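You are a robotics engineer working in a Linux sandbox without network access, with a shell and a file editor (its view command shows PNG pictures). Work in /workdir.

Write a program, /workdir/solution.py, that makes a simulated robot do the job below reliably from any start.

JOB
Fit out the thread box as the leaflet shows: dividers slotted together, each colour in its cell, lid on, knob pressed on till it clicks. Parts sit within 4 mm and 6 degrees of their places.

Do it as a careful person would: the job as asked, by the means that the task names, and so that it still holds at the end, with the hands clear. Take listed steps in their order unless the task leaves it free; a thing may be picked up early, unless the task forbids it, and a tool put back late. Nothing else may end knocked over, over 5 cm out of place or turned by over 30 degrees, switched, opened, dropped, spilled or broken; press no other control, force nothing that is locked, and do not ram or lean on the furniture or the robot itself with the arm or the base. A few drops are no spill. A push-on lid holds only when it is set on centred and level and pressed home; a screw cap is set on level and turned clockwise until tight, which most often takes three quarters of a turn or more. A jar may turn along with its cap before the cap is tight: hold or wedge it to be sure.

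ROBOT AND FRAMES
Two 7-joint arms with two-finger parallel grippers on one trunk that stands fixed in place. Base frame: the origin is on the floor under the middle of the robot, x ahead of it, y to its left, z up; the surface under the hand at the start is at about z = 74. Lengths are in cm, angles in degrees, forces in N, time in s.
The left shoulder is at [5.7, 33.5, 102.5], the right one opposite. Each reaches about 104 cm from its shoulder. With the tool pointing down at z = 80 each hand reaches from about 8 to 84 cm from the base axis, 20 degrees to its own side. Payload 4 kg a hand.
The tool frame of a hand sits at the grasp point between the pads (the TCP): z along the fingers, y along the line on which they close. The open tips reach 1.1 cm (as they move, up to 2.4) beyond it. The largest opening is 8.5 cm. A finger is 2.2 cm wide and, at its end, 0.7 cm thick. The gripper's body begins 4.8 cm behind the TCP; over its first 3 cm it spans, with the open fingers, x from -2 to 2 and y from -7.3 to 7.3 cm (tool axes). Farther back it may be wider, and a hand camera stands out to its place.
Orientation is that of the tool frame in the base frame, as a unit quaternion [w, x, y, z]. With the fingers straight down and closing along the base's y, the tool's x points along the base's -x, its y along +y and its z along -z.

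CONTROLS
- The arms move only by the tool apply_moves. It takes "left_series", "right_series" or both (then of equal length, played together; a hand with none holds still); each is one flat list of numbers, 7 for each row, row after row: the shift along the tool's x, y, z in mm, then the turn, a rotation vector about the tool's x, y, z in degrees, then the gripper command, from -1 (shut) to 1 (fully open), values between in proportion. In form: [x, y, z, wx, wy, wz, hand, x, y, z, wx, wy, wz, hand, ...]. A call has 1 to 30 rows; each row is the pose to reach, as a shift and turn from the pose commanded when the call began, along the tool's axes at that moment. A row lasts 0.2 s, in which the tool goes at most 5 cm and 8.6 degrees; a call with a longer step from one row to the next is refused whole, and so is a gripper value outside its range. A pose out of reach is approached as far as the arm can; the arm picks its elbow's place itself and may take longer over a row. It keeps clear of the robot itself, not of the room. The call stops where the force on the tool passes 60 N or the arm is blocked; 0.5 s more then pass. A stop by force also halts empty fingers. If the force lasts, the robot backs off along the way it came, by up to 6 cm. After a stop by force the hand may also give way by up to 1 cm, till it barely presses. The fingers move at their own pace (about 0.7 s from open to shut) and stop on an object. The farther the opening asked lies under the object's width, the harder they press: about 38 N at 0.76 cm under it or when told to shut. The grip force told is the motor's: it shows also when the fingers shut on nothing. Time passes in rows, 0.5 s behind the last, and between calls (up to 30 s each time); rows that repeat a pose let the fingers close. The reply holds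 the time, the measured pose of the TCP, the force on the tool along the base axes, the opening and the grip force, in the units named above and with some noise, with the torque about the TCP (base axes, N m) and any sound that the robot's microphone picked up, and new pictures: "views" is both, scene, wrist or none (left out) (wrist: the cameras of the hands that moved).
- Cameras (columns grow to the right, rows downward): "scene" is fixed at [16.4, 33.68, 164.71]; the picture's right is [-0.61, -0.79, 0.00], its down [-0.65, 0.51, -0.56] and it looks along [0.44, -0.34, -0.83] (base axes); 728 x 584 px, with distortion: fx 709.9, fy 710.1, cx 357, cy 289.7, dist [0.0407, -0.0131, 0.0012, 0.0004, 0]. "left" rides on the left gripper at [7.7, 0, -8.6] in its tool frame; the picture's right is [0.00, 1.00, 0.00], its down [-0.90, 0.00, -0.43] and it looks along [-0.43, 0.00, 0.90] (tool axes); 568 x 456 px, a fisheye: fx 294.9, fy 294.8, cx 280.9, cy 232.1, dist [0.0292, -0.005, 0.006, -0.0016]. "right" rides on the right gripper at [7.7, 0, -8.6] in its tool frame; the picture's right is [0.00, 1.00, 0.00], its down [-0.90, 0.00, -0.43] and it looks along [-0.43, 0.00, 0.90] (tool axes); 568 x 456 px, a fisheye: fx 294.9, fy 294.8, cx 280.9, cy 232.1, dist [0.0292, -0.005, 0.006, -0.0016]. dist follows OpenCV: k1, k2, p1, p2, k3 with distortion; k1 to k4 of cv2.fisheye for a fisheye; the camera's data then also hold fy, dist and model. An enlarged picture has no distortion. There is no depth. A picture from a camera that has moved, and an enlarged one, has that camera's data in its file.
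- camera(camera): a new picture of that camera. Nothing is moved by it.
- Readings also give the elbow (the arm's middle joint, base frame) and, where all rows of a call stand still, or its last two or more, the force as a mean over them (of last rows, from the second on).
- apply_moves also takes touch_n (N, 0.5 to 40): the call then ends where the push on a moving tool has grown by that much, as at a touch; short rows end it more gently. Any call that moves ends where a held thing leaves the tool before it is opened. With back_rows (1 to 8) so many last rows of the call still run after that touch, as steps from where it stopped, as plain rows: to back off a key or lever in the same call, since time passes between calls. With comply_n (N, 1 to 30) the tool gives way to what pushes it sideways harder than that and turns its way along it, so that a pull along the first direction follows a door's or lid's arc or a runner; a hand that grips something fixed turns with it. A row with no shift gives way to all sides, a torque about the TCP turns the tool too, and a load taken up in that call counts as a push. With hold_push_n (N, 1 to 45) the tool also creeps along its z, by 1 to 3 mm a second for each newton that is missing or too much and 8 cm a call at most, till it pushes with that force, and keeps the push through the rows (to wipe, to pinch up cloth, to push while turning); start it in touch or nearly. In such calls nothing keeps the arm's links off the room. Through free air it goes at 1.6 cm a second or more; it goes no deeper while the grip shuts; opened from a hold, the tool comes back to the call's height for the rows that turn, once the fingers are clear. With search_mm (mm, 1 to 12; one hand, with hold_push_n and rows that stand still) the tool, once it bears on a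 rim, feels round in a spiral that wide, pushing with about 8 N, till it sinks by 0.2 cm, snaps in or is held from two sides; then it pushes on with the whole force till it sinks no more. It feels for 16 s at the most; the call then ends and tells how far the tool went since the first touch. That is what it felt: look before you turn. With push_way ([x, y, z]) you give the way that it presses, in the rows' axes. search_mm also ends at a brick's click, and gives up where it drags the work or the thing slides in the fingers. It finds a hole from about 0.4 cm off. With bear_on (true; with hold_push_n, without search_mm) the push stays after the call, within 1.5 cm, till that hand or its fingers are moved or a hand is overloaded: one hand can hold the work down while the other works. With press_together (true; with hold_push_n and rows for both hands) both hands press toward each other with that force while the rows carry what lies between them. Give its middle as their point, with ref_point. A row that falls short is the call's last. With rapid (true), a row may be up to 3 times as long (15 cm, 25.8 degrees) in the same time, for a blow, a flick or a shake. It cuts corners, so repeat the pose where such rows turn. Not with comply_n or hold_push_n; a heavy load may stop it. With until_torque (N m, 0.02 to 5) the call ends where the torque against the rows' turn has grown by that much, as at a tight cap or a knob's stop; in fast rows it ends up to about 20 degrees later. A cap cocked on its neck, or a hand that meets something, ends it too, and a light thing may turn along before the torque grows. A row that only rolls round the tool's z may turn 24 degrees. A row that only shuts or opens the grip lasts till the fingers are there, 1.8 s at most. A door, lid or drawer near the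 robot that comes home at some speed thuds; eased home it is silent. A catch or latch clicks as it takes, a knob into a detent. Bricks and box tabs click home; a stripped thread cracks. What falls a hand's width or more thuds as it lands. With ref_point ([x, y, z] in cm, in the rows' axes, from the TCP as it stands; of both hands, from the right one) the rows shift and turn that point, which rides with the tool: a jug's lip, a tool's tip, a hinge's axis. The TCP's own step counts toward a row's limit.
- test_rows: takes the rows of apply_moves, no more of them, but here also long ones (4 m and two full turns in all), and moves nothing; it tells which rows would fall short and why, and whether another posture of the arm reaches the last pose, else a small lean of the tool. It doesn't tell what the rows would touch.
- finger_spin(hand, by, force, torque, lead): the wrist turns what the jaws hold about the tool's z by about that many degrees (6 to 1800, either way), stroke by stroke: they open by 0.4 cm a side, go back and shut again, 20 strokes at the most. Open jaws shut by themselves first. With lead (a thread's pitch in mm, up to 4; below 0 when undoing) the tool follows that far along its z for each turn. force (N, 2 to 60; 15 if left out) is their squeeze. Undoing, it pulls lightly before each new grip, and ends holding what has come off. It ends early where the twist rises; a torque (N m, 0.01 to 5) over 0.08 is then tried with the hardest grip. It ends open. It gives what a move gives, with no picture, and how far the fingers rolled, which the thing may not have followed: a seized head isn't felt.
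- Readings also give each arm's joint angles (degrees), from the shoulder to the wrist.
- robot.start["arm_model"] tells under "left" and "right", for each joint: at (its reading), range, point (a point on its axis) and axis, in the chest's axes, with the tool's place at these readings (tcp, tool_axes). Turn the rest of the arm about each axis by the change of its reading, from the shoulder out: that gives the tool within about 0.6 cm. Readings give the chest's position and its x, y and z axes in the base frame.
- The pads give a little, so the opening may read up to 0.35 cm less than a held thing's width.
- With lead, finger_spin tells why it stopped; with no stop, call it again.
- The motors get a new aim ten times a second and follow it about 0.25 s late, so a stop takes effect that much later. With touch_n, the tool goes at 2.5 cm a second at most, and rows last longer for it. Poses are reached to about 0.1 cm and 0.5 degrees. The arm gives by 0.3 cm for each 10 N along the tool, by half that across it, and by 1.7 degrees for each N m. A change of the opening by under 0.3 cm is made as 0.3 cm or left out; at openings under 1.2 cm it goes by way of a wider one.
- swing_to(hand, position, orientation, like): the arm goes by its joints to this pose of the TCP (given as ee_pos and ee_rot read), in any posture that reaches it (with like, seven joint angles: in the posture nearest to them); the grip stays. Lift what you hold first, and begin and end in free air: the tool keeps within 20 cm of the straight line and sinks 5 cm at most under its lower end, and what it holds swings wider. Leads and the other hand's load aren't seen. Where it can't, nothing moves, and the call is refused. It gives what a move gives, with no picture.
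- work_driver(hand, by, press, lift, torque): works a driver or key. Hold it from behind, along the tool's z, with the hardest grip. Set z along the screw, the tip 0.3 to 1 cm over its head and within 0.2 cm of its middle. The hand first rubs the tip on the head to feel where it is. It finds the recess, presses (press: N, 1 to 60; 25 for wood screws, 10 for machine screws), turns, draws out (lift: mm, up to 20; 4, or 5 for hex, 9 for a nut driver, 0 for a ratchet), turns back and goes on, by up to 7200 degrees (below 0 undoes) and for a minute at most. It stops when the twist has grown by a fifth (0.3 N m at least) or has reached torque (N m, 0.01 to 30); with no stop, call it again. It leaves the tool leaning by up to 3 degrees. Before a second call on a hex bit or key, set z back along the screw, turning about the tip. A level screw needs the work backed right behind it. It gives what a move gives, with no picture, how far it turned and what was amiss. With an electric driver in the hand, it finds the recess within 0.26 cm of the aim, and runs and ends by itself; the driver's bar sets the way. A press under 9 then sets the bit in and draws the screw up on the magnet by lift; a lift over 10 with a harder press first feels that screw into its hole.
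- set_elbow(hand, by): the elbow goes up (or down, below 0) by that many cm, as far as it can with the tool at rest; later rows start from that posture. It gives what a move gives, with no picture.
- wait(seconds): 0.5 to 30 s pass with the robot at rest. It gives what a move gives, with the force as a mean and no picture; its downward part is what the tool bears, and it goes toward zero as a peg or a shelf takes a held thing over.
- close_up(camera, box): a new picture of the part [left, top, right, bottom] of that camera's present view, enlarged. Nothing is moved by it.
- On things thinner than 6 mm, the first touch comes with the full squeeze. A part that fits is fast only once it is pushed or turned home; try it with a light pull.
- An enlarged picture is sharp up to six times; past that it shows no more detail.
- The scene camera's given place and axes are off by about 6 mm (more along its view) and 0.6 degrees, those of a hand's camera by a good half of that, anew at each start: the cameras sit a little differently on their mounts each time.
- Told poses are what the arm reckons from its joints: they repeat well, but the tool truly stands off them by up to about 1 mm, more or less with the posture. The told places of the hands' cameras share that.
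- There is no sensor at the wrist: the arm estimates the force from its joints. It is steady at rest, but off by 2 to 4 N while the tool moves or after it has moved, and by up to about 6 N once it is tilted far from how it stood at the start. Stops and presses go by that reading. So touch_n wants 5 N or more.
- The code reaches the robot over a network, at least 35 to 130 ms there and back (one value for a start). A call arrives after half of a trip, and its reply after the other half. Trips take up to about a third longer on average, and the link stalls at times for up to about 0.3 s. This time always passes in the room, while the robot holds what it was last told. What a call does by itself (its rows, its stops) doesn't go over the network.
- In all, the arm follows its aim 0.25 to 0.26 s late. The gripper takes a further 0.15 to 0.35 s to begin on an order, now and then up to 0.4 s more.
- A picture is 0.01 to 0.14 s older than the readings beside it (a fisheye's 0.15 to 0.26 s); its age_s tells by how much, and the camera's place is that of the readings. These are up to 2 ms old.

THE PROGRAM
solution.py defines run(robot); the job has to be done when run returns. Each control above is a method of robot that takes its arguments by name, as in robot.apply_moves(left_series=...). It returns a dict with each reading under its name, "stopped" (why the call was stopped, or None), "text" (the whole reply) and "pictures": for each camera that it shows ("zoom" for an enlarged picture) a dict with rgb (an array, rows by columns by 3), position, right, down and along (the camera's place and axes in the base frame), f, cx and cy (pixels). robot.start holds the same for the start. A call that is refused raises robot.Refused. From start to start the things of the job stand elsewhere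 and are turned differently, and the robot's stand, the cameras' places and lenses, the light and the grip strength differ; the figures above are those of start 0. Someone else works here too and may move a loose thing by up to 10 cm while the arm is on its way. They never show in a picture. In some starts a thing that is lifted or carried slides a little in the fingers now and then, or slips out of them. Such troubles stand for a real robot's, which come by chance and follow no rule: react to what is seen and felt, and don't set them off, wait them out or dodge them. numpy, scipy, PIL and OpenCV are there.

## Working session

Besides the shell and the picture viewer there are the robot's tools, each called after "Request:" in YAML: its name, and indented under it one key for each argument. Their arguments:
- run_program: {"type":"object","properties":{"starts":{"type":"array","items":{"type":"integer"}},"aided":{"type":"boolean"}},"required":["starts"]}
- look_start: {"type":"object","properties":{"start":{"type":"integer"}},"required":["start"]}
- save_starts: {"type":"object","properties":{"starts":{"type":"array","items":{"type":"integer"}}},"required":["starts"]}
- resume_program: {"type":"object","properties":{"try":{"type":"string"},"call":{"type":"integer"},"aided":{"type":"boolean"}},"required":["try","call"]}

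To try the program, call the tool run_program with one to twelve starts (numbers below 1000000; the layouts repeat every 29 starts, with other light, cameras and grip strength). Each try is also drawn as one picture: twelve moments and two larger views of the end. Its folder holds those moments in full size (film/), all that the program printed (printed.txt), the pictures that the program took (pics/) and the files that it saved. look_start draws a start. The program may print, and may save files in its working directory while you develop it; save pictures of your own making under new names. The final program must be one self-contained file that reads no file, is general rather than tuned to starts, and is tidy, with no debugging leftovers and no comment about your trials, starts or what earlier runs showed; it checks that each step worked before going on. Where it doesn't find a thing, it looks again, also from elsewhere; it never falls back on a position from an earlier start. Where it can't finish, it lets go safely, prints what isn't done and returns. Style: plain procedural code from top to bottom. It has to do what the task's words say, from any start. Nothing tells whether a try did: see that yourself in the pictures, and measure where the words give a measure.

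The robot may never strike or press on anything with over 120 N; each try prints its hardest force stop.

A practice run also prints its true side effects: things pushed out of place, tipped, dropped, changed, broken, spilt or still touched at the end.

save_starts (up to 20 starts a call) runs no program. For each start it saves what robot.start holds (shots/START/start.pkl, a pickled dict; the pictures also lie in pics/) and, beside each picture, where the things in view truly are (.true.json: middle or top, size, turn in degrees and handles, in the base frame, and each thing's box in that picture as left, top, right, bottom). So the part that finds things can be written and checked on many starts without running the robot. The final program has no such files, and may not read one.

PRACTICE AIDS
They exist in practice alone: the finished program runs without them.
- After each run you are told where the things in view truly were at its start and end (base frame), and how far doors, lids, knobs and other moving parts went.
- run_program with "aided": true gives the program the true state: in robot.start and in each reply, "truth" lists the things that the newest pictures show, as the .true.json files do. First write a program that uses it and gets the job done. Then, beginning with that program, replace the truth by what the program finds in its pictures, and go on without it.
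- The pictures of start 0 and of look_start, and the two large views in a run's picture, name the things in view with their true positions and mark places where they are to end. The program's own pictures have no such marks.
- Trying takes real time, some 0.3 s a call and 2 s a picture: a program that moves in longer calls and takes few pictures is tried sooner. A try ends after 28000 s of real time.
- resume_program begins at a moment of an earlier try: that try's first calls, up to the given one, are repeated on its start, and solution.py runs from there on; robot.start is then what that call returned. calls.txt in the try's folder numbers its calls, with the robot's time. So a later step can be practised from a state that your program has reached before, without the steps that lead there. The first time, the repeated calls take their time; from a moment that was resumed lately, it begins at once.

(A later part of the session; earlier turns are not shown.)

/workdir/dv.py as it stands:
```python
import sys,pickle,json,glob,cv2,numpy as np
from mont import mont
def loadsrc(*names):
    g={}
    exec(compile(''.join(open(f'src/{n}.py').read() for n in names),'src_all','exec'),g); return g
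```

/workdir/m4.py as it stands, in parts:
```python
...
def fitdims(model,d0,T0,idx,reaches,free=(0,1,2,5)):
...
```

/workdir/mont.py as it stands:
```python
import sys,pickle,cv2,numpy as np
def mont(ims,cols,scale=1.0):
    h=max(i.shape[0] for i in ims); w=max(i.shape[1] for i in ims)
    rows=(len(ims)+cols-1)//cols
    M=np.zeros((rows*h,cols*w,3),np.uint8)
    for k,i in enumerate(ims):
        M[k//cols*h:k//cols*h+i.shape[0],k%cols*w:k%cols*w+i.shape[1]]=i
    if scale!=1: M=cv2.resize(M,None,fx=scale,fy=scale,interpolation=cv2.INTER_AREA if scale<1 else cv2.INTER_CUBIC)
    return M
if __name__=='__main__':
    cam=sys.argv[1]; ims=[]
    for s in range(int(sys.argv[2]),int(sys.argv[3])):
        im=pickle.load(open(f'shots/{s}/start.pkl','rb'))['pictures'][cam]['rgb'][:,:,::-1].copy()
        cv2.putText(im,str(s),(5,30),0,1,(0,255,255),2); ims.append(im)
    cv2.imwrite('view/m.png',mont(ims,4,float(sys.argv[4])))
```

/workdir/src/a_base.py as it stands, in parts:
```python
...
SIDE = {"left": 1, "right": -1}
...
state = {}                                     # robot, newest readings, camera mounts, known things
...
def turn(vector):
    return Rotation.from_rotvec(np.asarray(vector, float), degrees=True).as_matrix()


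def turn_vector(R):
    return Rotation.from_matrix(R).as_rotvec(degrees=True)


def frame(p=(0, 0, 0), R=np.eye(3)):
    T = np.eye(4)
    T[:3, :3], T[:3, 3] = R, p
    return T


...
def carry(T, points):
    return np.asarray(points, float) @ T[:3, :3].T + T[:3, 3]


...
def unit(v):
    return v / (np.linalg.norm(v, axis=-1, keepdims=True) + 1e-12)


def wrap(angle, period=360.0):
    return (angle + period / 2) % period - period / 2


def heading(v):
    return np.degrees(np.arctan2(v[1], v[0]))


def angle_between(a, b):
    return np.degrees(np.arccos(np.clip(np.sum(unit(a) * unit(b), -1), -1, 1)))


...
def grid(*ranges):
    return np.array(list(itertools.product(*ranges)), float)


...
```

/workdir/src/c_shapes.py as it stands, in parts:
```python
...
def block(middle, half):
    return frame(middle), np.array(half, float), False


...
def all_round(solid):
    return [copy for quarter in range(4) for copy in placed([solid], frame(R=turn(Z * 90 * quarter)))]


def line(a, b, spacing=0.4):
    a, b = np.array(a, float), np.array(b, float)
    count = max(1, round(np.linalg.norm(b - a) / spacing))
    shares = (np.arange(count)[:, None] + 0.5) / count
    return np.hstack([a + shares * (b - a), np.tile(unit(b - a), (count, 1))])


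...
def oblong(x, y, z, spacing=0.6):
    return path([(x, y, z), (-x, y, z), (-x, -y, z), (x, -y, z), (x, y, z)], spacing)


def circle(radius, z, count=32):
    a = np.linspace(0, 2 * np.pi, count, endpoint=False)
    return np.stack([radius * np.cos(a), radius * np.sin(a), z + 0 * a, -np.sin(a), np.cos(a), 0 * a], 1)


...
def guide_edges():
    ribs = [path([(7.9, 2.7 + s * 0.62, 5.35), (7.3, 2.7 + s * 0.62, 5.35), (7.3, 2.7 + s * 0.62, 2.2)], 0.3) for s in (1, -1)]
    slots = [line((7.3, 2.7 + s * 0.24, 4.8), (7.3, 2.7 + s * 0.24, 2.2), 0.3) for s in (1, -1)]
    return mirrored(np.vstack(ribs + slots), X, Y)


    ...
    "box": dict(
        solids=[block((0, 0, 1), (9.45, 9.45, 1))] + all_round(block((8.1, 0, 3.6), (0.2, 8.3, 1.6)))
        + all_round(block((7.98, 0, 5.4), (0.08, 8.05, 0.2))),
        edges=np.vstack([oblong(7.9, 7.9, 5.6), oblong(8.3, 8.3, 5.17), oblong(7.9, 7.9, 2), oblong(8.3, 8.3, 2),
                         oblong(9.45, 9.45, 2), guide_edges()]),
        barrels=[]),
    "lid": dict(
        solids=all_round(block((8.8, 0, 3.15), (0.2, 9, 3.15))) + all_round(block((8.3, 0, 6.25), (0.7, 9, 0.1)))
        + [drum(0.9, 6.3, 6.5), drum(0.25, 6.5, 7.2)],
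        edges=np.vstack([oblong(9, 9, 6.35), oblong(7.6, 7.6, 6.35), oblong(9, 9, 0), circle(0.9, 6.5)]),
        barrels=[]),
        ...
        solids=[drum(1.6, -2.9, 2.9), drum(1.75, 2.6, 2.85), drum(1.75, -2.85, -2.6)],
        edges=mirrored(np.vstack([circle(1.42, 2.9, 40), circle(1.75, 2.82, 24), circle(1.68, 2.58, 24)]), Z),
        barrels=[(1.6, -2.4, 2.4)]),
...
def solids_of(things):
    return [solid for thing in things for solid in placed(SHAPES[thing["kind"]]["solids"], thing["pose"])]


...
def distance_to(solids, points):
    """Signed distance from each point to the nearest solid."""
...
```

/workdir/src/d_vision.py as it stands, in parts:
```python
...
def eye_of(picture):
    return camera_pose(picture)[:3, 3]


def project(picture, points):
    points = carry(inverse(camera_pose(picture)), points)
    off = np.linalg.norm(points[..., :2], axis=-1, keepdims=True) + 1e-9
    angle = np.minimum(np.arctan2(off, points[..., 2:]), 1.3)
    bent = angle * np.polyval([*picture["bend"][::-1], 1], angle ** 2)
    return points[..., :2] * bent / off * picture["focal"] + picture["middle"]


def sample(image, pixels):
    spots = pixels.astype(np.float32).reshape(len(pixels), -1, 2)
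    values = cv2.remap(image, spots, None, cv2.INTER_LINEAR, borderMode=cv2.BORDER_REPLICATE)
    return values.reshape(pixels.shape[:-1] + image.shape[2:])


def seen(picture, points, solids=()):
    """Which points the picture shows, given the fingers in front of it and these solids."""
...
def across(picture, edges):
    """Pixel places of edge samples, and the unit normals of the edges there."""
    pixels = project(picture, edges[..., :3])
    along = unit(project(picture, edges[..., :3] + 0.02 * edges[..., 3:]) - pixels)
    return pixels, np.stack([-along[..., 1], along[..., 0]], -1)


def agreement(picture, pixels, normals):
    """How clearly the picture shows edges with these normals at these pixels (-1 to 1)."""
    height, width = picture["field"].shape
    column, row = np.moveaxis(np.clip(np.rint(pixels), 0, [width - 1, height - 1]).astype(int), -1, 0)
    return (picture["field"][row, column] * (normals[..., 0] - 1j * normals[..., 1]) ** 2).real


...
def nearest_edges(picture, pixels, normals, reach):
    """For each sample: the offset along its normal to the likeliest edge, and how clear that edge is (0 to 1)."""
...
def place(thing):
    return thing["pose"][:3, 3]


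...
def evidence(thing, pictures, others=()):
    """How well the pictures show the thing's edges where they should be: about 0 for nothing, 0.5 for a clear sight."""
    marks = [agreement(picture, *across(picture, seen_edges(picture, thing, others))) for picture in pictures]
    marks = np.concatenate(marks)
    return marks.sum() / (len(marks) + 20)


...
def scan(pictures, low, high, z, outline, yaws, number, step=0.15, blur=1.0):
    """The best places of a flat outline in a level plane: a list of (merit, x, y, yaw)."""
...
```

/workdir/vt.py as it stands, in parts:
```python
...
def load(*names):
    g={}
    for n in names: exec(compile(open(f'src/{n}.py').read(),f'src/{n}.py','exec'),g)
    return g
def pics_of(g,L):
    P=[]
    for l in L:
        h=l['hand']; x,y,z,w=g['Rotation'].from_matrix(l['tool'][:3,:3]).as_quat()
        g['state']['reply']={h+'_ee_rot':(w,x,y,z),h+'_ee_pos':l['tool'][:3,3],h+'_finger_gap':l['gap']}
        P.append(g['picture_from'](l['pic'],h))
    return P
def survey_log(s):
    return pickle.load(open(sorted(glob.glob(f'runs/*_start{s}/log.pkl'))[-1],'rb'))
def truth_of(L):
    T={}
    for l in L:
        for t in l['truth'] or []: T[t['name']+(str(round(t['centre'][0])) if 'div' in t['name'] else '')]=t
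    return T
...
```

```bash
cd /workdir; cat > v2.py <<'EOF'
from vt import *
g=load('a_base','b_motion','c_shapes','d_vision'); globals().update(g)
np.set_printoptions(precision=2,suppress=True,linewidth=200)
LO,HI=(28,-62),(92,62)
def mk(kind,p,yaw=0,play=(.5,.5,.02,.05,.05,3)): return dict(kind=kind,pose=frame(p,turn(Z*yaw)),play=np.array(play,float))
CAL={}
for s in map(int,sys.argv[1:]):
    L=survey_log(s); T=truth_of(L); state['mount']={h:np.eye(4) for h in SIDE}; t0=time.time(); P=pics_of(g,L)
    c=scan(P,LO,HI,79.6,np.vstack([oblong(7.9,7.9,0,.3),oblong(8.3,8.3,0,.3)]),np.arange(0,90,2.),4,.25)[0]
    box=mk('box',(c[1],c[2],74),c[3]); fit([box],P,searches=(.9,.5,.3,0),mounts=True)
    b2=dict(box,pose=box['pose']@frame(R=turn(Z*90))); e=evidence(box,P),evidence(b2,P)
    if e[1]>e[0]: box=b2
    m1={h:np.r_[state['mount'][h][:3,3],turn_vector(state['mount'][h][:3,:3])] for h in SIDE}
    c=scan(P,LO,HI,80.9,np.vstack([oblong(7.6,7.6,0,.3),oblong(9,9,0,.3)]),np.arange(0,90,2.),4,.25)[0]
    lid=mk('lid',(c[1],c[2],74.6),c[3],(.5,.5,.2,2,2,3)); fit([lid],P,[box])
    R=[]
    for z in(80.4,79.8):
        R+=[(m,x,y,z) for m,x,y,_ in scan(P,LO,HI,z,np.vstack([circle(1.42,0,48),circle(1.75,0,24)]),[0],14,.12)]
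    R.sort(reverse=True); K=[]
    for r in R:
        if all(np.hypot(r[1]-k[1],r[2]-k[2])>2.5 for k in K): K.append(r)
    reels=[mk('reel',(x,y,z-2.9),0,(.5,.5,.03,.5,.5,.01)) for m,x,y,z in K if m>.2]
    fit([box,lid]+reels,P,searches=(.3,0,0,0),mounts=True)
    print(s,round(time.time()-t0,1),np.array(e),np.array([k[0] for k in K[:12]]))
    for h in SIDE: print('  ',h[0],m1[h],np.r_[state['mount'][h][:3,3],turn_vector(state['mount'][h][:3,:3])])
    tb=T['thread box']; tl=T['window lid']
    print('   box',place(box)[:2]-tb['centre'][:2],round(wrap(heading(box['pose'][:3,0])-tb['yaw'],180),1),round(evidence(box,P,reels),2),'lid',carry(lid['pose'],(0,0,3.6))-tl['centre'],round(wrap(heading(lid['pose'][:3,0])-tl['yaw'],90),1),round(angle_between(lid['pose'][:3,2],Z),1),tl['tilt'],round(evidence(lid,P,reels),2))
    C=np.array([t['centre'] for n,t in T.items() if 'reel' in n])
    D=np.array([place(r)-C[np.linalg.norm(C-place(r),axis=1).argmin()] for r in reels]); print('   reels',len(reels),'of',sum(t['tilt']<10 for n,t in T.items() if 'reel' in n),'mean',D.mean(0),'max',abs(D).max(0),np.array([evidence(r,P,reels+[box,lid]) for r in reels]))
    CAL[s]=(state['mount'],box,lid,reels)
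pickle.dump(CAL,open('cal.pkl','wb'))
EOF
python v2.py $(seq 116 127)
```

```text
116 4.9 [0.34 0.42] [0.41 0.39 0.37 0.36 0.36 0.36 0.36 0.31 0.3  0.15 0.14 0.13]
   l [ 0.35 -0.31 -0.06 -0.06 -0.23  0.03] [ 0.09 -0.3   0.15 -0.03  0.15 -0.09]
   r [ 0.29  0.24  0.52  0.04 -0.49  0.13] [ 0.22  0.19  0.49 -0.02 -0.39  0.05]
   box [-0.02  0.02] -0.1 0.43 lid [0.02 0.03 0.07] 0.2 0.2 0 0.59
   reels 9 of 9 mean [0.01 0.04 0.01] max [0.04 0.09 0.04] [0.46 0.44 0.42 0.41 0.44 0.4  0.42 0.38 0.39]
117 4.5 [0.33 0.44] [0.4  0.38 0.37 0.37 0.36 0.36 0.3  0.27 0.18 0.14 0.14 0.14]
   l [ 0.46  0.44 -0.66 -0.01 -0.08 -0.09] [ 0.27  0.33 -0.52 -0.09  0.14  0.01]
   r [ 0.12  0.42 -0.17  0.6  -0.3  -0.05] [-0.    0.35 -0.18  0.52 -0.08  0.08]
   box [ 0.01 -0.06] 0.3 0.43 lid [-0.09  0.03  0.02] 0.3 0.3 0 0.57
   reels 8 of 8 mean [ 0.07  0.01 -0.07] max [0.1  0.2  0.59] [0.41 0.42 0.42 0.39 0.37 0.39 0.32 0.33]
118 4.4 [0.42 0.36] [0.41 0.37 0.37 0.36 0.36 0.34 0.31 0.15 0.13 0.12 0.12 0.12]
   l [ 0.06  0.06  0.8  -0.02 -0.07 -0.09] [ 0.03  0.12  0.76  0.11 -0.02 -0.13]
   r [-0.1  -0.17 -0.73 -0.82  0.55 -0.23] [ 0.16  0.01 -0.41 -0.56  0.18 -0.1 ]
   box [-0.01  0.04] -0.4 0.4 lid [ 0.1  -0.08  0.12] 0.3 0.3 0 0.56
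   reels 7 of 7 mean [ 0.04  0.06 -0.  ] max [0.1  0.1  0.01] [0.44 0.44 0.43 0.46 0.39 0.44 0.39]
119 4.5 [0.33 0.43] [0.41 0.39 0.36 0.35 0.34 0.31 0.29 0.29 0.14 0.14 0.11 0.1 ]
   l [ 0.37 -0.15 -0.25 -0.25 -0.47 -0.38] [ 0.3  -0.16 -0.27 -0.26 -0.37 -0.2 ]
   r [-0.1  -0.08 -0.14  0.34  0.61  0.42] [ 0.28 -0.12  0.21  0.22  0.07  0.44]
   box [0.16 0.01] -0.6 0.42 lid [-0.01  0.02  0.12] -0.0 0.1 0 0.59
   reels 8 of 8 mean [0.19 0.05 0.09] max [0.29 0.06 0.57] [0.44 0.45 0.38 0.44 0.43 0.41 0.4  0.34]
120 4.6 [0.32 0.43] [0.39 0.37 0.35 0.32 0.32 0.3  0.28 0.27 0.13 0.13 0.13 0.13]
   l [-0.07  0.19 -0.24 -0.03 -0.44 -0.27] [-0.13  0.15 -0.25 -0.07 -0.34 -0.37]
   r [0.   0.06 0.23 0.29 0.04 0.03] [ 0.27  0.    0.4   0.26 -0.25  0.1 ]
   box [0.   0.09] 0.2 0.42 lid [0.03 0.04 0.11] -0.1 0.2 0 0.62
   reels 8 of 8 mean [0.   0.05 0.01] max [0.03 0.08 0.02] [0.45 0.44 0.45 0.42 0.41 0.39 0.41 0.33]
121 4.4 [0.34 0.38] [0.38 0.36 0.35 0.35 0.35 0.3  0.27 0.16 0.14 0.13 0.13 0.13]
   l [ 0.73 -0.12 -0.57  0.19 -0.43 -0.34] [ 0.4  -0.37 -0.45 -0.15 -0.05 -0.05]
   r [ 0.06 -0.06  0.02 -0.61 -0.22  0.13] [-0.05  0.28  0.27 -0.06 -0.18  0.04]
   box [ 0.04 -0.06] 0.3 0.42 lid [-0.03 -0.06  0.17] 0.1 0.1 0 0.6
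   reels 7 of 7 mean [ 0.03 -0.04  0.01] max [0.07 0.08 0.03] [0.46 0.45 0.41 0.45 0.43 0.4  0.34]
122 4.8 [0.35 0.42] [0.39 0.37 0.36 0.36 0.36 0.36 0.3  0.27 0.14 0.13 0.13 0.13]
   l [-0.04  0.28 -0.42  0.48 -0.48  0.08] [-0.24  0.15 -0.17  0.43 -0.18  0.14]
   r [ 0.28  0.4   0.1  -0.37 -0.02 -0.23] [ 0.19  0.36  0.13 -0.39  0.13 -0.14]
   box [ 0.   -0.05] -0.4 0.42 lid [-0.07 -0.08  0.05] -0.1 2.4 2 0.56
   reels 8 of 8 mean [-0.03  0.01  0.  ] max [0.05 0.06 0.02] [0.42 0.41 0.44 0.42 0.44 0.43 0.4  0.39]
123 4.3 [0.35 0.42] [0.41 0.39 0.39 0.38 0.37 0.37 0.36 0.31 0.3  0.15 0.13 0.13]
   l [-0.04 -0.27 -0.42 -0.38 -0.15 -0.09] [-0.1  -0.08 -0.23 -0.11 -0.02 -0.22]
   r [ 0.48 -0.06  0.52  0.14 -0.14  0.22] [ 0.43 -0.13  0.48  0.08 -0.07  0.16]
   box [-0.02 -0.01] -0.4 0.41 lid [ 0.04 -0.01  0.12] 0.2 0.3 0 0.57
   reels 9 of 9 mean [ 0.07 -0.    0.  ] max [0.09 0.06 0.03] [0.43 0.45 0.42 0.41 0.42 0.45 0.42 0.39 0.34]
124 4.1 [0.34 0.4 ] [0.41 0.41 0.39 0.38 0.36 0.35 0.33 0.31 0.3  0.16 0.15 0.14]
   l [-0.08 -0.14 -0.83  0.09 -0.01  0.12] [-0.1  -0.12 -0.73  0.12  0.05  0.03]
   r [-0.34 -0.07 -0.02  0.04  0.05 -0.12] [-0.24  0.01  0.05  0.16 -0.03  0.02]
   box [-0.07  0.03] -0.1 0.41 lid [-0.01  0.09  0.09] -0.1 0.3 0 0.58
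   reels 9 of 9 mean [-0.    0.07  0.01] max [0.02 0.1  0.03] [0.43 0.42 0.41 0.43 0.39 0.41 0.36 0.31 0.33]
125 4.0 [0.34 0.4 ] [0.4  0.39 0.36 0.35 0.32 0.31 0.28 0.28 0.14 0.14 0.12 0.12]
   l [-0.04  0.22 -0.09 -0.09  0.24  0.11] [ 0.03  0.17 -0.15 -0.14  0.1  -0.02]
   r [ 0.05 -0.14 -0.62 -0.24 -0.05 -0.55] [ 0.15 -0.04 -0.39 -0.07 -0.19 -0.39]
   box [-0.09  0.05] 0.1 0.39 lid [0.  0.  0.1] -0.1 2.9 3 0.6
   reels 8 of 8 mean [-0.02  0.06 -0.06] max [0.05 0.23 0.58] [0.45 0.45 0.43 0.4  0.38 0.35 0.37 0.39]
126 4.2 [0.41 0.29] [0.41 0.38 0.38 0.36 0.36 0.33 0.32 0.29 0.28 0.14 0.14 0.12]
   l [ 0.06 -0.32  0.1  -0.15 -0.22  0.5 ] [ 0.07 -0.36  0.04 -0.21 -0.26  0.47]
   r [-0.27  0.01 -0.31 -0.66  0.28  0.07] [-0.2   0.08 -0.19 -0.54  0.17  0.1 ]
   box [ 0.   -0.03] -0.0 0.41 lid [-0.03  0.    0.12] -0.3 0.1 0 0.59
   reels 9 of 9 mean [ 0.06  0.02 -0.06] max [0.19 0.25 0.57] [0.43 0.41 0.44 0.4  0.39 0.38 0.37 0.34 0.36]
127 4.8 [0.39 0.33] [0.4  0.39 0.37 0.37 0.35 0.34 0.31 0.31 0.29 0.14 0.13 0.12]
   l [-0.08  0.11 -0.1   0.32  0.5  -0.2 ] [-0.1   0.02 -0.11  0.23  0.53 -0.18]
   r [-0.38 -0.14  0.21  0.56  0.06  0.22] [-0.25 -0.11  0.39  0.64 -0.06  0.22]
   box [0.05 0.1 ] -0.1 0.39 lid [0.09 0.08 0.13] 0.4 0.1 0 0.6
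   reels 9 of 9 mean [ 0.04  0.1  -0.06] max [0.11 0.19 0.58] [0.41 0.44 0.39 0.43 0.43 0.42 0.37 0.34 0.4 ]
```

```bash
cd /workdir; cat > m6.py <<'EOF'
import sys; sys.argv=sys.argv[:1]
import dv; _l=dv.loadsrc
def ls(*n):
    g={}; exec(compile(''.join(open(f'src_old/{k}.py').read() for k in n),'src_all','exec'),g); return g
dv.loadsrc=ls
from m5 import *
B=frame((63,-8,74),turn(Z*-74))
o=fitdims(box,dict(ain=7.9,aout=8.3,atop=8.08,zc=5.17,zb=2.0,zf=2.0,base=9.45,gx=7.3,gy=2.7,g0=.24,g1=.62,g2=.48,gz=5.35,gf=4.8),B,[1,2,4,5,7,8,10,11,13,14],(.1,.1,.06,.06,.05))
o2=fitdims(lid,{'out':9,'in':7.6,'h':6.45,'rd':.9,'zd':6.55,'zd0':6.35,'rt':.15,'rp':.25,'zp':7.1},frame((69.7,-36.3,74.6),turn(Z*-86)),[16,17,19,20,22,23],(.15,.1,.06,.06,.05),free=(0,1,5))
cv2.imwrite('view/m.png',mont([o(7,sc=1),o(8),o(13),o(5),o2(20),o2(23)],3))
EOF
python m6.py 2>&1 | tail -4
```

```text
[ 0.07   0.031 -0.055 -0.067] {'ain': 7.885, 'aout': 8.313, 'atop': 8.093, 'zc': 5.205, 'zb': 2.193, 'zf': 12.078, 'base': 9.456, 'gx': 7.282, 'gy': 2.742, 'g0': 0.241, 'g1': 0.653, 'g2': 0.495, 'gz': 5.473, 'gf': 5.128} mad 0.20033828227602146
[0.102 0.092 0.182] {'out': 8.973, 'in': 7.577, 'h': 6.408, 'rd': 0.885, 'zd': 6.478, 'zd0': 6.287, 'rt': 0.144, 'rp': 0.253, 'zp': 7.098} mad 0.2698482698574646
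```

View /workdir/view/m.png

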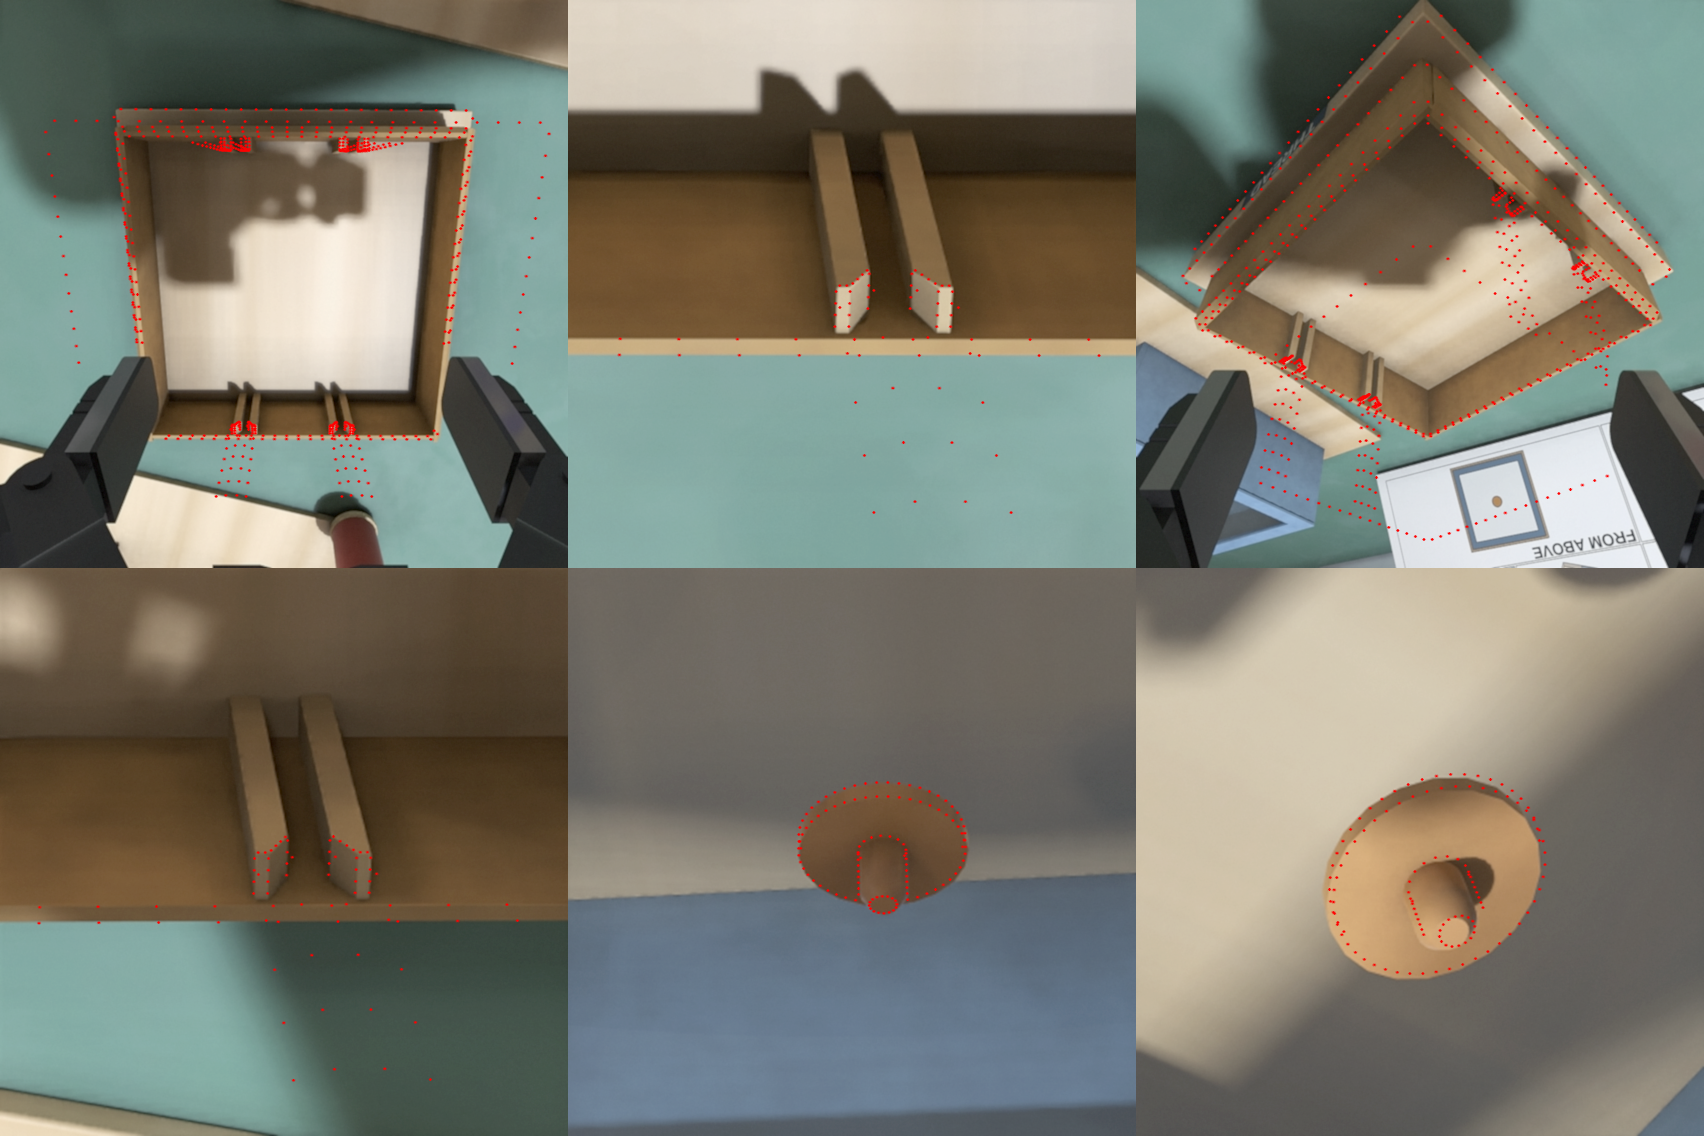

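```bash
cd /workdir; cat > v3.py <<'EOF'
from vt import *
g=load('a_base','b_motion','c_shapes','d_vision'); globals().update(g)
np.set_printoptions(precision=3,suppress=True,linewidth=200)
CAL=pickle.load(open('cal.pkl','rb'))
groups={'box':[(7.9,5.6),(8.1,5.6),(8.3,5.2),(7.9,2),(8.3,2),(9.5,2),(9.5,0)],'lid':[(9,6.4),(7.6,6.4),(9,0),(8.6,0)]}
rg=[(1.42,2.9),(1.75,2.82),(1.68,2.58),(1.68,-2.58),(1.75,-2.82)]
acc={}
for s in range(116,128):
    L=survey_log(s); T=truth_of(L); P=pics_of(g,L); state['mount'],box,lid,_=CAL[s]
    reels=[dict(kind='reel',pose=frame(t['centre']),play=np.array([.03,.03,.01,.01,.01,.01])) for n,t in T.items() if 'reel' in n and t['tilt']<3]
    box['pose'][:2,3]=T['thread box']['centre'][:2]; box['play']=np.array([.03,.03,.01,.01,.01,1])
    fit(reels+[box],P,[lid],searches=(.2,0,0),mounts=True); fit([lid],P,reels+[box],searches=(0,0))
    for p in P:
        for th in [box,lid]+reels:
            k=th['kind']
            for h,z in groups.get(k,rg):
                E=circle(h,z) if k=='reel' else oblong(h,h,z); R=th['pose'][:3,:3]
                out=np.cross(E[:,3:],Z)@R.T; E=np.hstack([carry(th['pose'],E[:,:3]),E[:,3:]@R.T])
                v=seen(p,E[:,:3],solids_of([box,lid]+reels))
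                if v.sum()<3: continue
                E,out=E[v],out[v]; u,n=across(p,E); o,w=nearest_edges(p,u,n,2)
                sl=np.stack([((project(p,E[:,:3]+.01*d)-u)*n).sum(1)/.01 for d in(out,Z)],1)
                acc.setdefault((k,h,z),[]).append(np.column_stack([sl,o,w,agreement(p,u,n)]))
for k,a in acc.items():
    a=np.vstack(a); x=np.zeros(2)
    for _ in range(8):
        W=a[:,3]/(1+((a[:,2]-a[:,:2]@x)/.7)**2); x=np.linalg.solve((a[:,:2].T*W)@a[:,:2],(a[:,:2].T*W)@a[:,2])
    print(k,len(a),'->',np.array(k[1:])+x,'mad',np.median(abs(a[:,2]-a[:,:2]@x)).round(2),'agree',a[:,4].mean().round(2))
EOF
python v3.py
```

```text
('box', 7.9, 5.6) 10569 -> [7.896 5.607] mad 0.31 agree 0.53
('box', 8.1, 5.6) 10923 -> [8.054 5.669] mad 0.85 agree 0.33
('box', 8.3, 5.2) 9507 -> [8.366 5.163] mad 0.41 agree 0.41
('box', 7.9, 2) 7206 -> [7.906 2.065] mad 0.34 agree 0.42
('box', 9.5, 2) 9678 -> [9.504 1.992] mad 0.27 agree 0.53
('lid', 9, 6.4) 7114 -> [9.012 6.384] mad 0.26 agree 0.59
('lid', 7.6, 6.4) 6161 -> [7.589 6.355] mad 0.28 agree 0.59
('lid', 9, 0) 3194 -> [ 8.989 -0.09 ] mad 0.23 agree 0.6
('lid', 8.6, 0) 3843 -> [ 8.635 -0.107] mad 0.43 agree 0.3
('reel', 1.42, 2.9) 16019 -> [1.414 2.911] mad 0.28 agree 0.53
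('reel', 1.75, 2.82) 16131 -> [1.731 2.788] mad 0.44 agree 0.41
('reel', 1.68, 2.58) 2302 -> [1.697 2.725] mad 0.36 agree 0.55
('reel', 1.68, -2.58) 10827 -> [ 1.661 -2.585] mad 0.82 agree 0.33
('reel', 1.75, -2.82) 10985 -> [ 1.692 -2.875] mad 0.53 agree 0.29
('box', 8.3, 2) 4599 -> [8.382 2.09 ] mad 0.26 agree 0.52
('box', 9.5, 0) 5258 -> [9.472 0.237] mad 0.38 agree 0.43
```

```bash
cd /workdir; python - <<'EOF'
s=open('src/c_shapes.py').read()
s=s.replace('''block((0, 0, 1), (9.45, 9.45, 1))] + all_round(block((8.1, 0, 3.6), (0.2, 8.3, 1.6)))
        + all_round(block((7.98, 0, 5.4), (0.08, 8.05, 0.2))),''','''block((0, 0, 1), (9.5, 9.5, 1))] + all_round(block((8.12, 0, 3.6), (0.22, 8.34, 1.6)))
        + all_round(block((8, 0, 5.4), (0.1, 8.1, 0.2))),''')
s=s.replace('''oblong(8.3, 8.3, 5.17), oblong(7.9, 7.9, 2), oblong(8.3, 8.3, 2),
                         oblong(9.45, 9.45, 2)''','''oblong(8.34, 8.34, 5.2), oblong(7.9, 7.9, 2.03), oblong(8.36, 8.36, 2.03),
                         oblong(9.5, 9.5, 2)''')
s=s.replace('''block((8.8, 0, 3.15), (0.2, 9, 3.15))) + all_round(block((8.3, 0, 6.25), (0.7, 9, 0.1)))''','''block((8.8, 0, 3.2), (0.2, 9, 3.2))) + all_round(block((8.3, 0, 6.3), (0.7, 9, 0.12)))''')
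s=s.replace('oblong(9, 9, 6.35), oblong(7.6, 7.6, 6.35)','oblong(9, 9, 6.44), oblong(7.6, 7.6, 6.44)')
s=s.replace('circle(1.75, 2.82, 24), circle(1.68, 2.58, 24)','circle(1.73, 2.8, 24), circle(1.67, 2.6, 24)')
s=s.replace('(7.9, 2.7 + s * 0.62, 5.35), (7.3, 2.7 + s * 0.62, 5.35), (7.3, 2.7 + s * 0.62, 2.2)','(7.9, 2.7 + s * 0.65, 5.45), (7.3, 2.7 + s * 0.65, 5.45), (7.3, 2.7 + s * 0.65, 2.2)')
open('src/c_shapes.py','w').write(s)
EOF
cat > src/e_find.py <<'EOF'


# ---------------------------------------------------------------- finding things

STANDING = np.array([0.5, 0.5, 0.02, 0.1, 0.1, 3])       # play of a thing that stands at a known height
LOOSE = np.array([0.8, 0.8, 0.5, 8, 8, 8])               # play of one that may lie anyhow
AREA = (28, -62), (92, 62)


def thing_at(kind, position, R=np.eye(3), play=LOOSE):
    return dict(kind=kind, pose=frame(position, R), play=play)


def tipped(yaw, tilt):
    return turn(Z * yaw) @ turn(Y * tilt)


def tilt_of(thing):
    return angle_between(thing["pose"][:3, 2], Z)


def guesses(kind, pictures, low, high, floors):
    """Rough poses in which a thing of this kind may stand or lie within the bounds, on floors of these heights."""
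    def peaks(z, outline, yaws, number, **options):
        return [peak[1:] for peak in scan(pictures, low, high, z, outline, yaws, number, **options) if peak[0] > 0.08]

    found = []
    for floor in floors:
        if kind in ("box", "lid"):
            z, inner, outer = (5.6, 7.9, 8.3) if kind == "box" else (6.4, 7.6, 9)
            rim = np.vstack([oblong(inner, inner, 0, 0.3), oblong(outer, outer, 0, 0.3)])
            found += [((x, y, floor), tipped(yaw + quarter, 0)) for x, y, yaw in peaks(floor + z, rim, range(0, 90, 2), 3, step=0.25)
                      for quarter in ((0, 90) if kind == "box" else (0,))]
        elif kind == "divider":
            found += [((x, y, floor + 1.8), tipped(yaw, flip))
                      for x, y, yaw in peaks(floor + 3.6, oblong(7.8, 0.2, 0, 0.15), np.arange(0, 180, 1.5), 6) for flip in (0, 180)]
        elif kind == "flat divider":
            found += [((x, y, floor + 0.2), turn(Z * (yaw + half)) @ turn(X * 90))
                      for x, y, yaw in peaks(floor + 0.4, oblong(7.8, 1.8, 0, 0.15), np.arange(0, 180, 2), 3) for half in (0, 180)]
        elif kind == "reel":
            end = np.vstack([circle(1.42, 0, 48), circle(1.75, 0, 24)])
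            found += [((x, y, floor + 2.9), np.eye(3)) for x, y, _ in peaks(floor + 5.8, end, [0], 11, step=0.12)]
        elif kind == "lying reel":
            found += [((x, y, floor + z), tipped(yaw, tilt))
                      for x, y, yaw in peaks(floor + 2, oblong(2.7, 1.7, 0, 0.2), range(0, 180, 10), 8, step=0.2, blur=1.3)
                      for z, tilt in ((1.75, 90), (3.2, 45), (3.2, 135))]
        else:
            found += [((x, y, floor + 1.1), np.eye(3)) for x, y, _ in peaks(floor + 1.5, circle(1.22, 0, 40), [0], 6, step=0.12)]
    return [thing_at(kind.split()[-1], position, R) for position, R in found]
EOF
cat > v4.py <<'EOF'
from vt import *
g=load('a_base','b_motion','c_shapes','d_vision','e_find'); globals().update(g)
np.set_printoptions(precision=2,suppress=True,linewidth=200)
CAL=pickle.load(open('cal.pkl','rb'))
kind=sys.argv[1]
for s in map(int,sys.argv[2:]):
    L=survey_log(s); T=truth_of(L); P=pics_of(g,L); state['mount'],box,lid,reels=CAL[s]; t0=time.time()
    known=[box,lid]+reels
    C=[t for n,t in T.items() if kind.split()[-1] in n and (kind!='lying reel' or t['tilt']>10)]
    if not C: continue
    G=guesses(kind,P,*AREA,(74.6,) if kind=='divider' else (74,74.6)); t1=time.time()
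    G=[t for t in G if distance_to(solids_of(known),place(t)[None])[0]>.8]
    for t in G:
        t['p0']=place(t).copy()
        if kind=='divider': t['play']=STANDING
        if kind=='knob': t['play']=np.array([.5,.5,.4,.1,.1,.1])
        fit([t],P,known,searches=(1,.5,.3,0,0) if kind!='divider' else (.6,.3,0)); t['e']=evidence(t,P,known)
    G.sort(key=lambda t:-t['e']); print(s,len(G),round(t1-t0,1),round(time.time()-t1,1),[(c['tilt'],) for c in C]); K=[]
    for t in G:
        if kind=='divider' or all(np.linalg.norm(place(t)-place(k))>2 for k in K): K.append(t)
    for t in K[:len(C)*(2 if kind=='divider' else 1)+2]:
        c=min(C,key=lambda c:np.linalg.norm(place(t)-c['centre'])); d=place(t)-c['centre']
        print('   ',round(t['e'],2),d if np.linalg.norm(d)<3 else f'FALSE {place(t).round()}',round(tilt_of(t)),c['tilt'],end=';' if kind!='lying reel' else '\n')
    print()
EOF
python v4.py 'lying reel' $(seq 116 127); python v4.py knob $(seq 116 127);  python v4.py divider $(seq 116 120)
```

```text
117 42 1.2 4.4 [(90,)]
    0.39 [0.03 0.   0.07] 91 90
    0.24 FALSE [ 87. -20.  76.] 94 90
    0.19 FALSE [87.  1. 77.] 90 90

118 38 1.2 3.7 [(90,), (90,)]
    0.39 [-0.04 -0.32  0.05] 92 90
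    0.36 [0.02 0.07 0.05] 90 90
    0.21 FALSE [93. -5. 76.] 89 90
    0.17 FALSE [87. 22. 74.] 75 90

119 42 1.2 4.4 [(91,)]
    0.36 [-0.02  0.   -0.39] 92 91
    0.23 FALSE [93.  0. 76.] 89 91
    0.18 FALSE [85. -8. 74.] 101 91

120 42 1.2 4.3 [(90,)]
    0.38 [-0.    0.09 -0.21] 87 90
    0.24 FALSE [83. 23. 77.] 89 90
    0.22 FALSE [ 59. -18.  75.] 89 90

121 43 1.2 3.6 [(90,), (90,)]
    0.41 [-0.05 -0.05  0.2 ] 89 90
    0.37 [ 0.02 -0.03 -0.04] 88 90
    0.21 FALSE [48. 39. 74.] 96 90
    0.2 FALSE [ 82. -10.  77.] 93 90

122 37 1.1 3.5 [(90,)]
    0.37 [-0.1  -0.02  0.13] 90 90
    0.22 FALSE [ 82. -15.  76.] 86 90
    0.17 FALSE [ 66. -50.  76.] 93 90

125 39 1.1 3.5 [(90,)]
    0.39 [-0.06 -0.12  0.02] 91 90
    0.21 FALSE [51. 45. 76.] 93 90
    0.19 FALSE [82. -5. 77.] 88 90

116 9 1.7 0.5 [(0,)]
    0.3 FALSE [ 56. -30.  74.] 0 0;    0.29 [ 0.06  0.17 -0.04] 0 0;    0.15 FALSE [ 87. -17.  75.] 0 0;
117 8 1.6 0.2 [(0,)]
    0.38 [-0.1   0.14  0.13] 0 0;    0.21 FALSE [79. 52. 75.] 0 0;    0.18 FALSE [79. 58. 75.] 0 0;
118 6 1.6 0.3 [(0,)]
    0.39 [ 0.04  0.04 -0.03] 0 0;    0.14 FALSE [50. 27. 76.] 0 0;    0.13 FALSE [ 59. -39.  75.] 0 0;
119 4 1.6 0.2 [(0,)]
    0.41 [0.06 0.03 0.01] 0 0;    0.15 FALSE [91. 19. 76.] 0 0;    0.06 FALSE [60. 52. 76.] 0 0;
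120 4 1.6 0.3 [(0,)]
    0.45 [ 0.02  0.06 -0.04] 0 0;    0.23 FALSE [ 53. -17.  74.] 0 0;
121 10 1.6 0.4 [(0,)]
    0.42 [-0.04 -0.03  0.06] 0 0;    0.25 FALSE [ 56. -55.  75.] 0 0;    0.23 FALSE [ 57. -31.  74.] 0 0;
122 10 1.6 0.4 [(0,)]
    0.4 [-0.06  0.02 -0.01] 0 0;    0.24 FALSE [ 51. -25.  74.] 0 0;    0.23 FALSE [ 56. -54.  76.] 0 0;
123 8 1.6 0.3 [(60,)]
    0.23 [-0.09 -0.11 -0.07] 0 60;    0.21 FALSE [ 81. -50.  75.] 0 60;    0.14 FALSE [ 86. -17.  75.] 0 60;
124 8 1.7 0.4 [(0,)]
    0.37 [-0.05  0.11 -0.07] 0 0;    0.27 FALSE [ 59. -32.  74.] 0 0;    0.14 FALSE [ 58. -56.  75.] 0 0;
125 6 1.7 0.4 [(0,)]
    0.46 [-0.04  0.07 -0.  ] 0 0;    0.22 FALSE [ 52. -19.  74.] 0 0;    0.1 FALSE [49. 45. 76.] 0 0;
126 6 1.7 0.4 [(0,)]
    0.42 [-0.02  0.06  0.05] 0 0;    0.28 FALSE [ 58. -18.  74.] 0 0;    0.23 FALSE [ 43. -38.  74.] 0 0;
127 8 1.8 0.6 [(0,)]
    0.42 [ 0.09  0.07 -0.02] 0 0;    0.28 FALSE [ 59. -12.  74.] 0 0;    0.22 FALSE [ 58. -37.  73.] 0 0;
116 8 3.4 0.5 [(0,), (0,), (180,), (180,)]
    0.4 [ 0.04  0.05 -0.  ] 180 180;    0.36 [0.04 0.05 0.  ] 180 180;    0.36 [0.03 0.04 0.01] 0 0;    0.35 [0.02 0.04 0.02] 180 0;    0.35 [ 0.05  0.05 -0.  ] 0 180;    0.32 [0.05 0.05 0.  ] 0 180;    0.05 FALSE [69. 53. 76.] 0 0;    0.04 FALSE [69. 53. 76.] 180 0;
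117 8 3.4 0.6 [(0,), (0,), (180,), (180,)]
    0.37 [0.22 0.03 0.01] 180 180;    0.34 [0.15 0.03 0.01] 180 180;    0.33 [0.16 0.04 0.01] 0 0;    0.32 [0.23 0.04 0.01] 0 180;    0.3 [0.14 0.06 0.01] 180 0;    0.3 [0.16 0.03 0.01] 0 180;    0.08 FALSE [54. 49. 76.] 180 0;    0.07 FALSE [54. 49. 76.] 0 0;
118 8 3.4 0.6 [(0,), (0,), (180,), (180,)]
    0.38 [0.08 0.14 0.01] 180 180;    0.35 [0.08 0.14 0.01] 0 0;    0.33 [0.06 0.12 0.01] 180 0;    0.31 [0.08 0.14 0.01] 0 180;    0.19 FALSE [71. -4. 76.] 0 0;    0.17 FALSE [71. -4. 76.] 180 0;    0.1 FALSE [87. -6. 76.] 0 180;    0.1 FALSE [87. -6. 76.] 180 180;
119 8 3.4 0.5 [(0,), (0,), (180,), (180,)]
    0.35 [0.3  0.   0.01] 180 180;    0.34 [0.32 0.07 0.02] 180 180;    0.33 [0.32 0.04 0.01] 0 0;    0.31 [ 0.31 -0.01  0.01] 0 180;    0.29 [ 0.28 -0.    0.02] 180 0;    0.28 [0.33 0.1  0.02] 0 180;    0.08 FALSE [77. 50. 76.] 0 0;    0.07 FALSE [77. 50. 76.] 180 0;
120 12 3.4 0.5 [(0,), (0,), (180,), (180,)]
    0.36 [0.03 0.08 0.  ] 0 0;    0.35 [0.06 0.1  0.01] 180 180;    0.34 [0.01 0.06 0.01] 180 0;    0.3 [ 0.12  0.12 -0.  ] 0 180;    0.1 FALSE [ 82. -47.  76.] 0 180;    0.09 FALSE [ 82. -47.  76.] 180 180;    0.09 FALSE [ 85. -47.  76.] 180 180;    0.08 FALSE [ 78. -47.  76.] 0 180;    0.08 FALSE [ 84. -47.  76.] 0 180;    0.08 FALSE [ 76. -47.  76.] 180 180;
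```

```bash
cd /workdir; cat > v5.py <<'EOF'
from vt import *
g=load('a_base','b_motion','c_shapes','d_vision','e_find'); globals().update(g)
np.set_printoptions(precision=2,suppress=True,linewidth=200)
CAL=pickle.load(open('cal.pkl','rb'))
def cols(P,T,pts,solids):
    out=[]
    for p in P:
        w=carry(T,pts); v=seen(p,w,solids)
        if v.mean()>.25: out.append(np.median(sample(p['rgb'],project(p,w[v])),0))
    return np.array(out).reshape(-1,3)
def ch(c): l=np.log(c+4); return np.stack([l[:,0]-l[:,1],l[:,2]-l[:,1],l.mean(1)],1)
F={}
for s in range(116,128):
    L=survey_log(s); T=truth_of(L); P=pics_of(g,L); state['mount'],box,lid,reels=CAL[s]
    so=solids_of([box,lid]+reels)
    W={h:np.median(ch(cols([p for p in P if p['hand']==h],box['pose'],grid(range(-6,7,2),range(-6,7,2),[2.01]),so)),0) for h in SIDE}
    print(s,W['left'],W['right'],end=' | ' if s%2==0 else '\n')
    for n,t in T.items():
        if t['tilt']>3 or not('reel' in n or 'knob' in n): continue
        h='left' if t['centre'][1]>0 else 'right'; Ph=[p for p in P if p['hand']==h]; A=frame(t['centre'])
        if 'reel' in n:
            d=cols(Ph,A,np.vstack([circle(.5,2.92,8),circle(.9,2.92,12)])[:,:3],so); b=cols(Ph,A,np.vstack([circle(1.62,z,16) for z in(-1.5,0,1.5)])[:,:3],solids_of([box,lid])+solids_of([dict(kind='reel',pose=A)]))
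            if len(b)==0: b=d*np.nan
            F.setdefault(n,[]).append(np.r_[np.median(ch(d),0)-W[h],np.median(ch(b),0)-W[h]])
        else:
            d=cols(Ph,A,np.vstack([circle(.5,1.1,8),circle(1,1.05,12)])[:,:3],so); F.setdefault(n,[]).append(np.r_[np.median(ch(d),0)-W[h],0,0,0])
    for n,pts,A in(('lidtop',oblong(8.3,8.3,6.46)[:,:3],lid['pose']),('label',line((-2.5,-9.52,1),(2.5,-9.52,1))[:,:3],frame(place(box),turn(Z*T['thread box']['yaw']))),('nolabel',line((-2.5,9.52,1),(2.5,9.52,1))[:,:3],frame(place(box),turn(Z*T['thread box']['yaw']))),('wall',oblong(7.88,7.88,4)[:,:3],box['pose'])):
        d=cols(P,A,pts,so)
        if len(d): F.setdefault(n,[]).append(np.r_[np.median(ch(d),0)-W['left'],len(d),0,0])
for n,f in F.items(): f=np.array(f); print(f'{n:12}',np.nanmean(f,0),np.nanmin(f,0),np.nanmax(f,0),len(f))
EOF
python v5.py
```

```text
116 [ 0.1  -0.18  5.17] [ 0.04 -0.1   5.31] | 117 [ 0.2  -0.28  5.21] [ 0.14 -0.2   5.2 ]
118 [ 0.14 -0.2   4.7 ] [ 0.12 -0.18  5.22] | 119 [ 0.13 -0.18  5.17] [ 0.05 -0.16  5.47]
120 [ 0.15 -0.23  5.1 ] [ 0.06 -0.17  5.42] | 121 [ 0.11 -0.2   5.2 ] [ 0.11 -0.18  5.18]
122 [ 0.09 -0.19  5.3 ] [ 0.09 -0.13  5.26] | 123 [ 0.1  -0.16  5.16] [ 0.1  -0.14  5.24]
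124 [ 0.14 -0.24  5.09] [ 0.16 -0.24  5.27] | 125 [ 0.14 -0.22  5.09] [ 0.16 -0.2   5.21]
126 [ 0.15 -0.2   5.21] [ 0.11 -0.18  5.36] | 127 [ 0.19 -0.23  5.12] [ 0.09 -0.2   5.29]
red reel     [ 0.89  0.17 -0.85  0.35  0.06 -1.04] [ 0.84  0.1  -1.56  0.25  0.02 -1.38] [ 0.93  0.22 -0.15  0.44  0.12 -0.62] 11
orange reel  [ 0.45 -0.51 -0.34  0.3  -0.09 -0.9 ] [ 0.4  -0.55 -1.17  0.23 -0.19 -1.13] [ 0.6  -0.47  0.14  0.45 -0.04 -0.38] 12
yellow reel  [ 0.05 -0.92 -0.35  0.13 -0.37 -0.91] [-0.06 -1.02 -1.19  0.02 -0.61 -1.23] [ 0.17 -0.84  0.27  0.2  -0.3  -0.37] 11
green reel   [-0.88 -0.31 -0.71 -0.29 -0.1  -1.06] [-0.91 -0.36 -1.15 -0.41 -0.17 -1.26] [-0.78 -0.27 -0.57 -0.2   0.   -0.77] 10
blue reel    [-0.71  0.84 -0.58 -0.18  0.4  -1.02] [-0.74  0.79 -1.41 -0.25  0.33 -1.33] [-0.64  0.9  -0.09 -0.1   0.47 -0.67] 12
purple reel  [ 0.32  1.07 -0.53  0.08  0.37 -1.09] [ 0.3   0.99 -0.65 -0.07  0.3  -1.44] [ 0.34  1.12 -0.44  0.15  0.52 -0.76] 9
pink reel    [ 0.35  0.5  -0.04  0.28  0.22 -0.79] [ 0.28  0.48 -0.68  0.25  0.15 -1.1 ] [ 0.47  0.54  0.55  0.35  0.29 -0.15] 11
white reel   [-0.12  0.21  0.25 -0.01  0.05 -0.68] [-0.17  0.16 -0.2  -0.06  0.02 -0.79] [-0.08  0.26  0.39  0.02  0.08 -0.45] 11
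black reel   [-0.16  0.34 -1.17 -0.02  0.09 -1.18] [-0.22  0.29 -1.84 -0.09  0.02 -1.39] [-0.1   0.39 -0.65  0.03  0.17 -0.62] 12
lid knob     [ 0.19 -0.16 -0.5   0.    0.    0.  ] [ 0.15 -0.28 -1.25  0.    0.    0.  ] [ 0.26 -0.1  -0.3   0.    0.    0.  ] 11
lidtop       [-0.4   0.46 -0.26  6.75  0.    0.  ] [-0.47  0.43 -1.14  5.    0.    0.  ] [-0.3   0.51  0.12  8.    0.    0.  ] 12
label        [-0.2   0.12 -0.93  3.5   0.    0.  ] [-0.32 -0.03 -1.61  1.    0.    0.  ] [-0.05  0.24 -0.48  6.    0.    0.  ] 12
nolabel      [-0.09 -0.01 -0.92  3.6   0.    0.  ] [-0.13 -0.11 -1.32  1.    0.    0.  ] [-0.04  0.06 -0.3   6.    0.    0.  ] 10
wall         [ 0.2  -0.3  -1.11  8.67  0.    0.  ] [ 0.16 -0.36 -1.3   7.    0.    0.  ] [ 0.22 -0.25 -0.77 10.    0.    0.  ] 12
numpy/_core/fromnumeric.py:3860: RuntimeWarning: Mean of empty slice.
  return _methods._mean(a, axis=axis, dtype=dtype,
numpy/_core/_methods.py:136: RuntimeWarning: invalid value encountered in divide
  ret = um.true_divide(
```

```bash
cd /workdir; cat > v6.py <<'EOF'
from vt import *
g=load('a_base','b_motion','c_shapes','d_vision','e_find'); globals().update(g)
CAL=pickle.load(open('cal.pkl','rb')); ims=[]
for s in range(116,128):
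    L=survey_log(s); T=truth_of(L); P=pics_of(g,L); state['mount'],box,lid,reels=CAL[s]; so=solids_of([box,lid]+reels)
    A=box['pose'] if abs(wrap(heading(box['pose'][:3,0])-T['thread box']['yaw']))<90 else box['pose']@frame(R=turn(Z*180))
    for B in (A,A@frame(R=turn(Z*180))):
        zz,xx=np.mgrid[2.3:-.3:-.05,-9:9:.05]; W=carry(B,np.stack([xx,0*xx-9.52,zz],-1)); best=[]
        for p in P:
            e=eye_of(p)-carry(B,(0,-9.5,1)); f=-unit(e)@B[:3,1]; v=seen(p,W[12:40:6,100:260:10].reshape(-1,3),so).mean()
            best.append((f*v/np.linalg.norm(e)*30,f,v,p))
        best.sort(key=lambda b:-b[0])
        for q,f,v,p in best[:2]:
            im=(255*(sample(p['rgb'],project(p,W))[:,:,::-1]/255)**.6).astype(np.uint8).copy(); cv2.putText(im,f'{s} {f:.2f} {v:.1f}',(0,12),0,.4,(0,0,255),1); ims.append(im)
cv2.imwrite('view/m.png',mont(ims,4))
EOF
python v6.py
```

```text
(no output)
```

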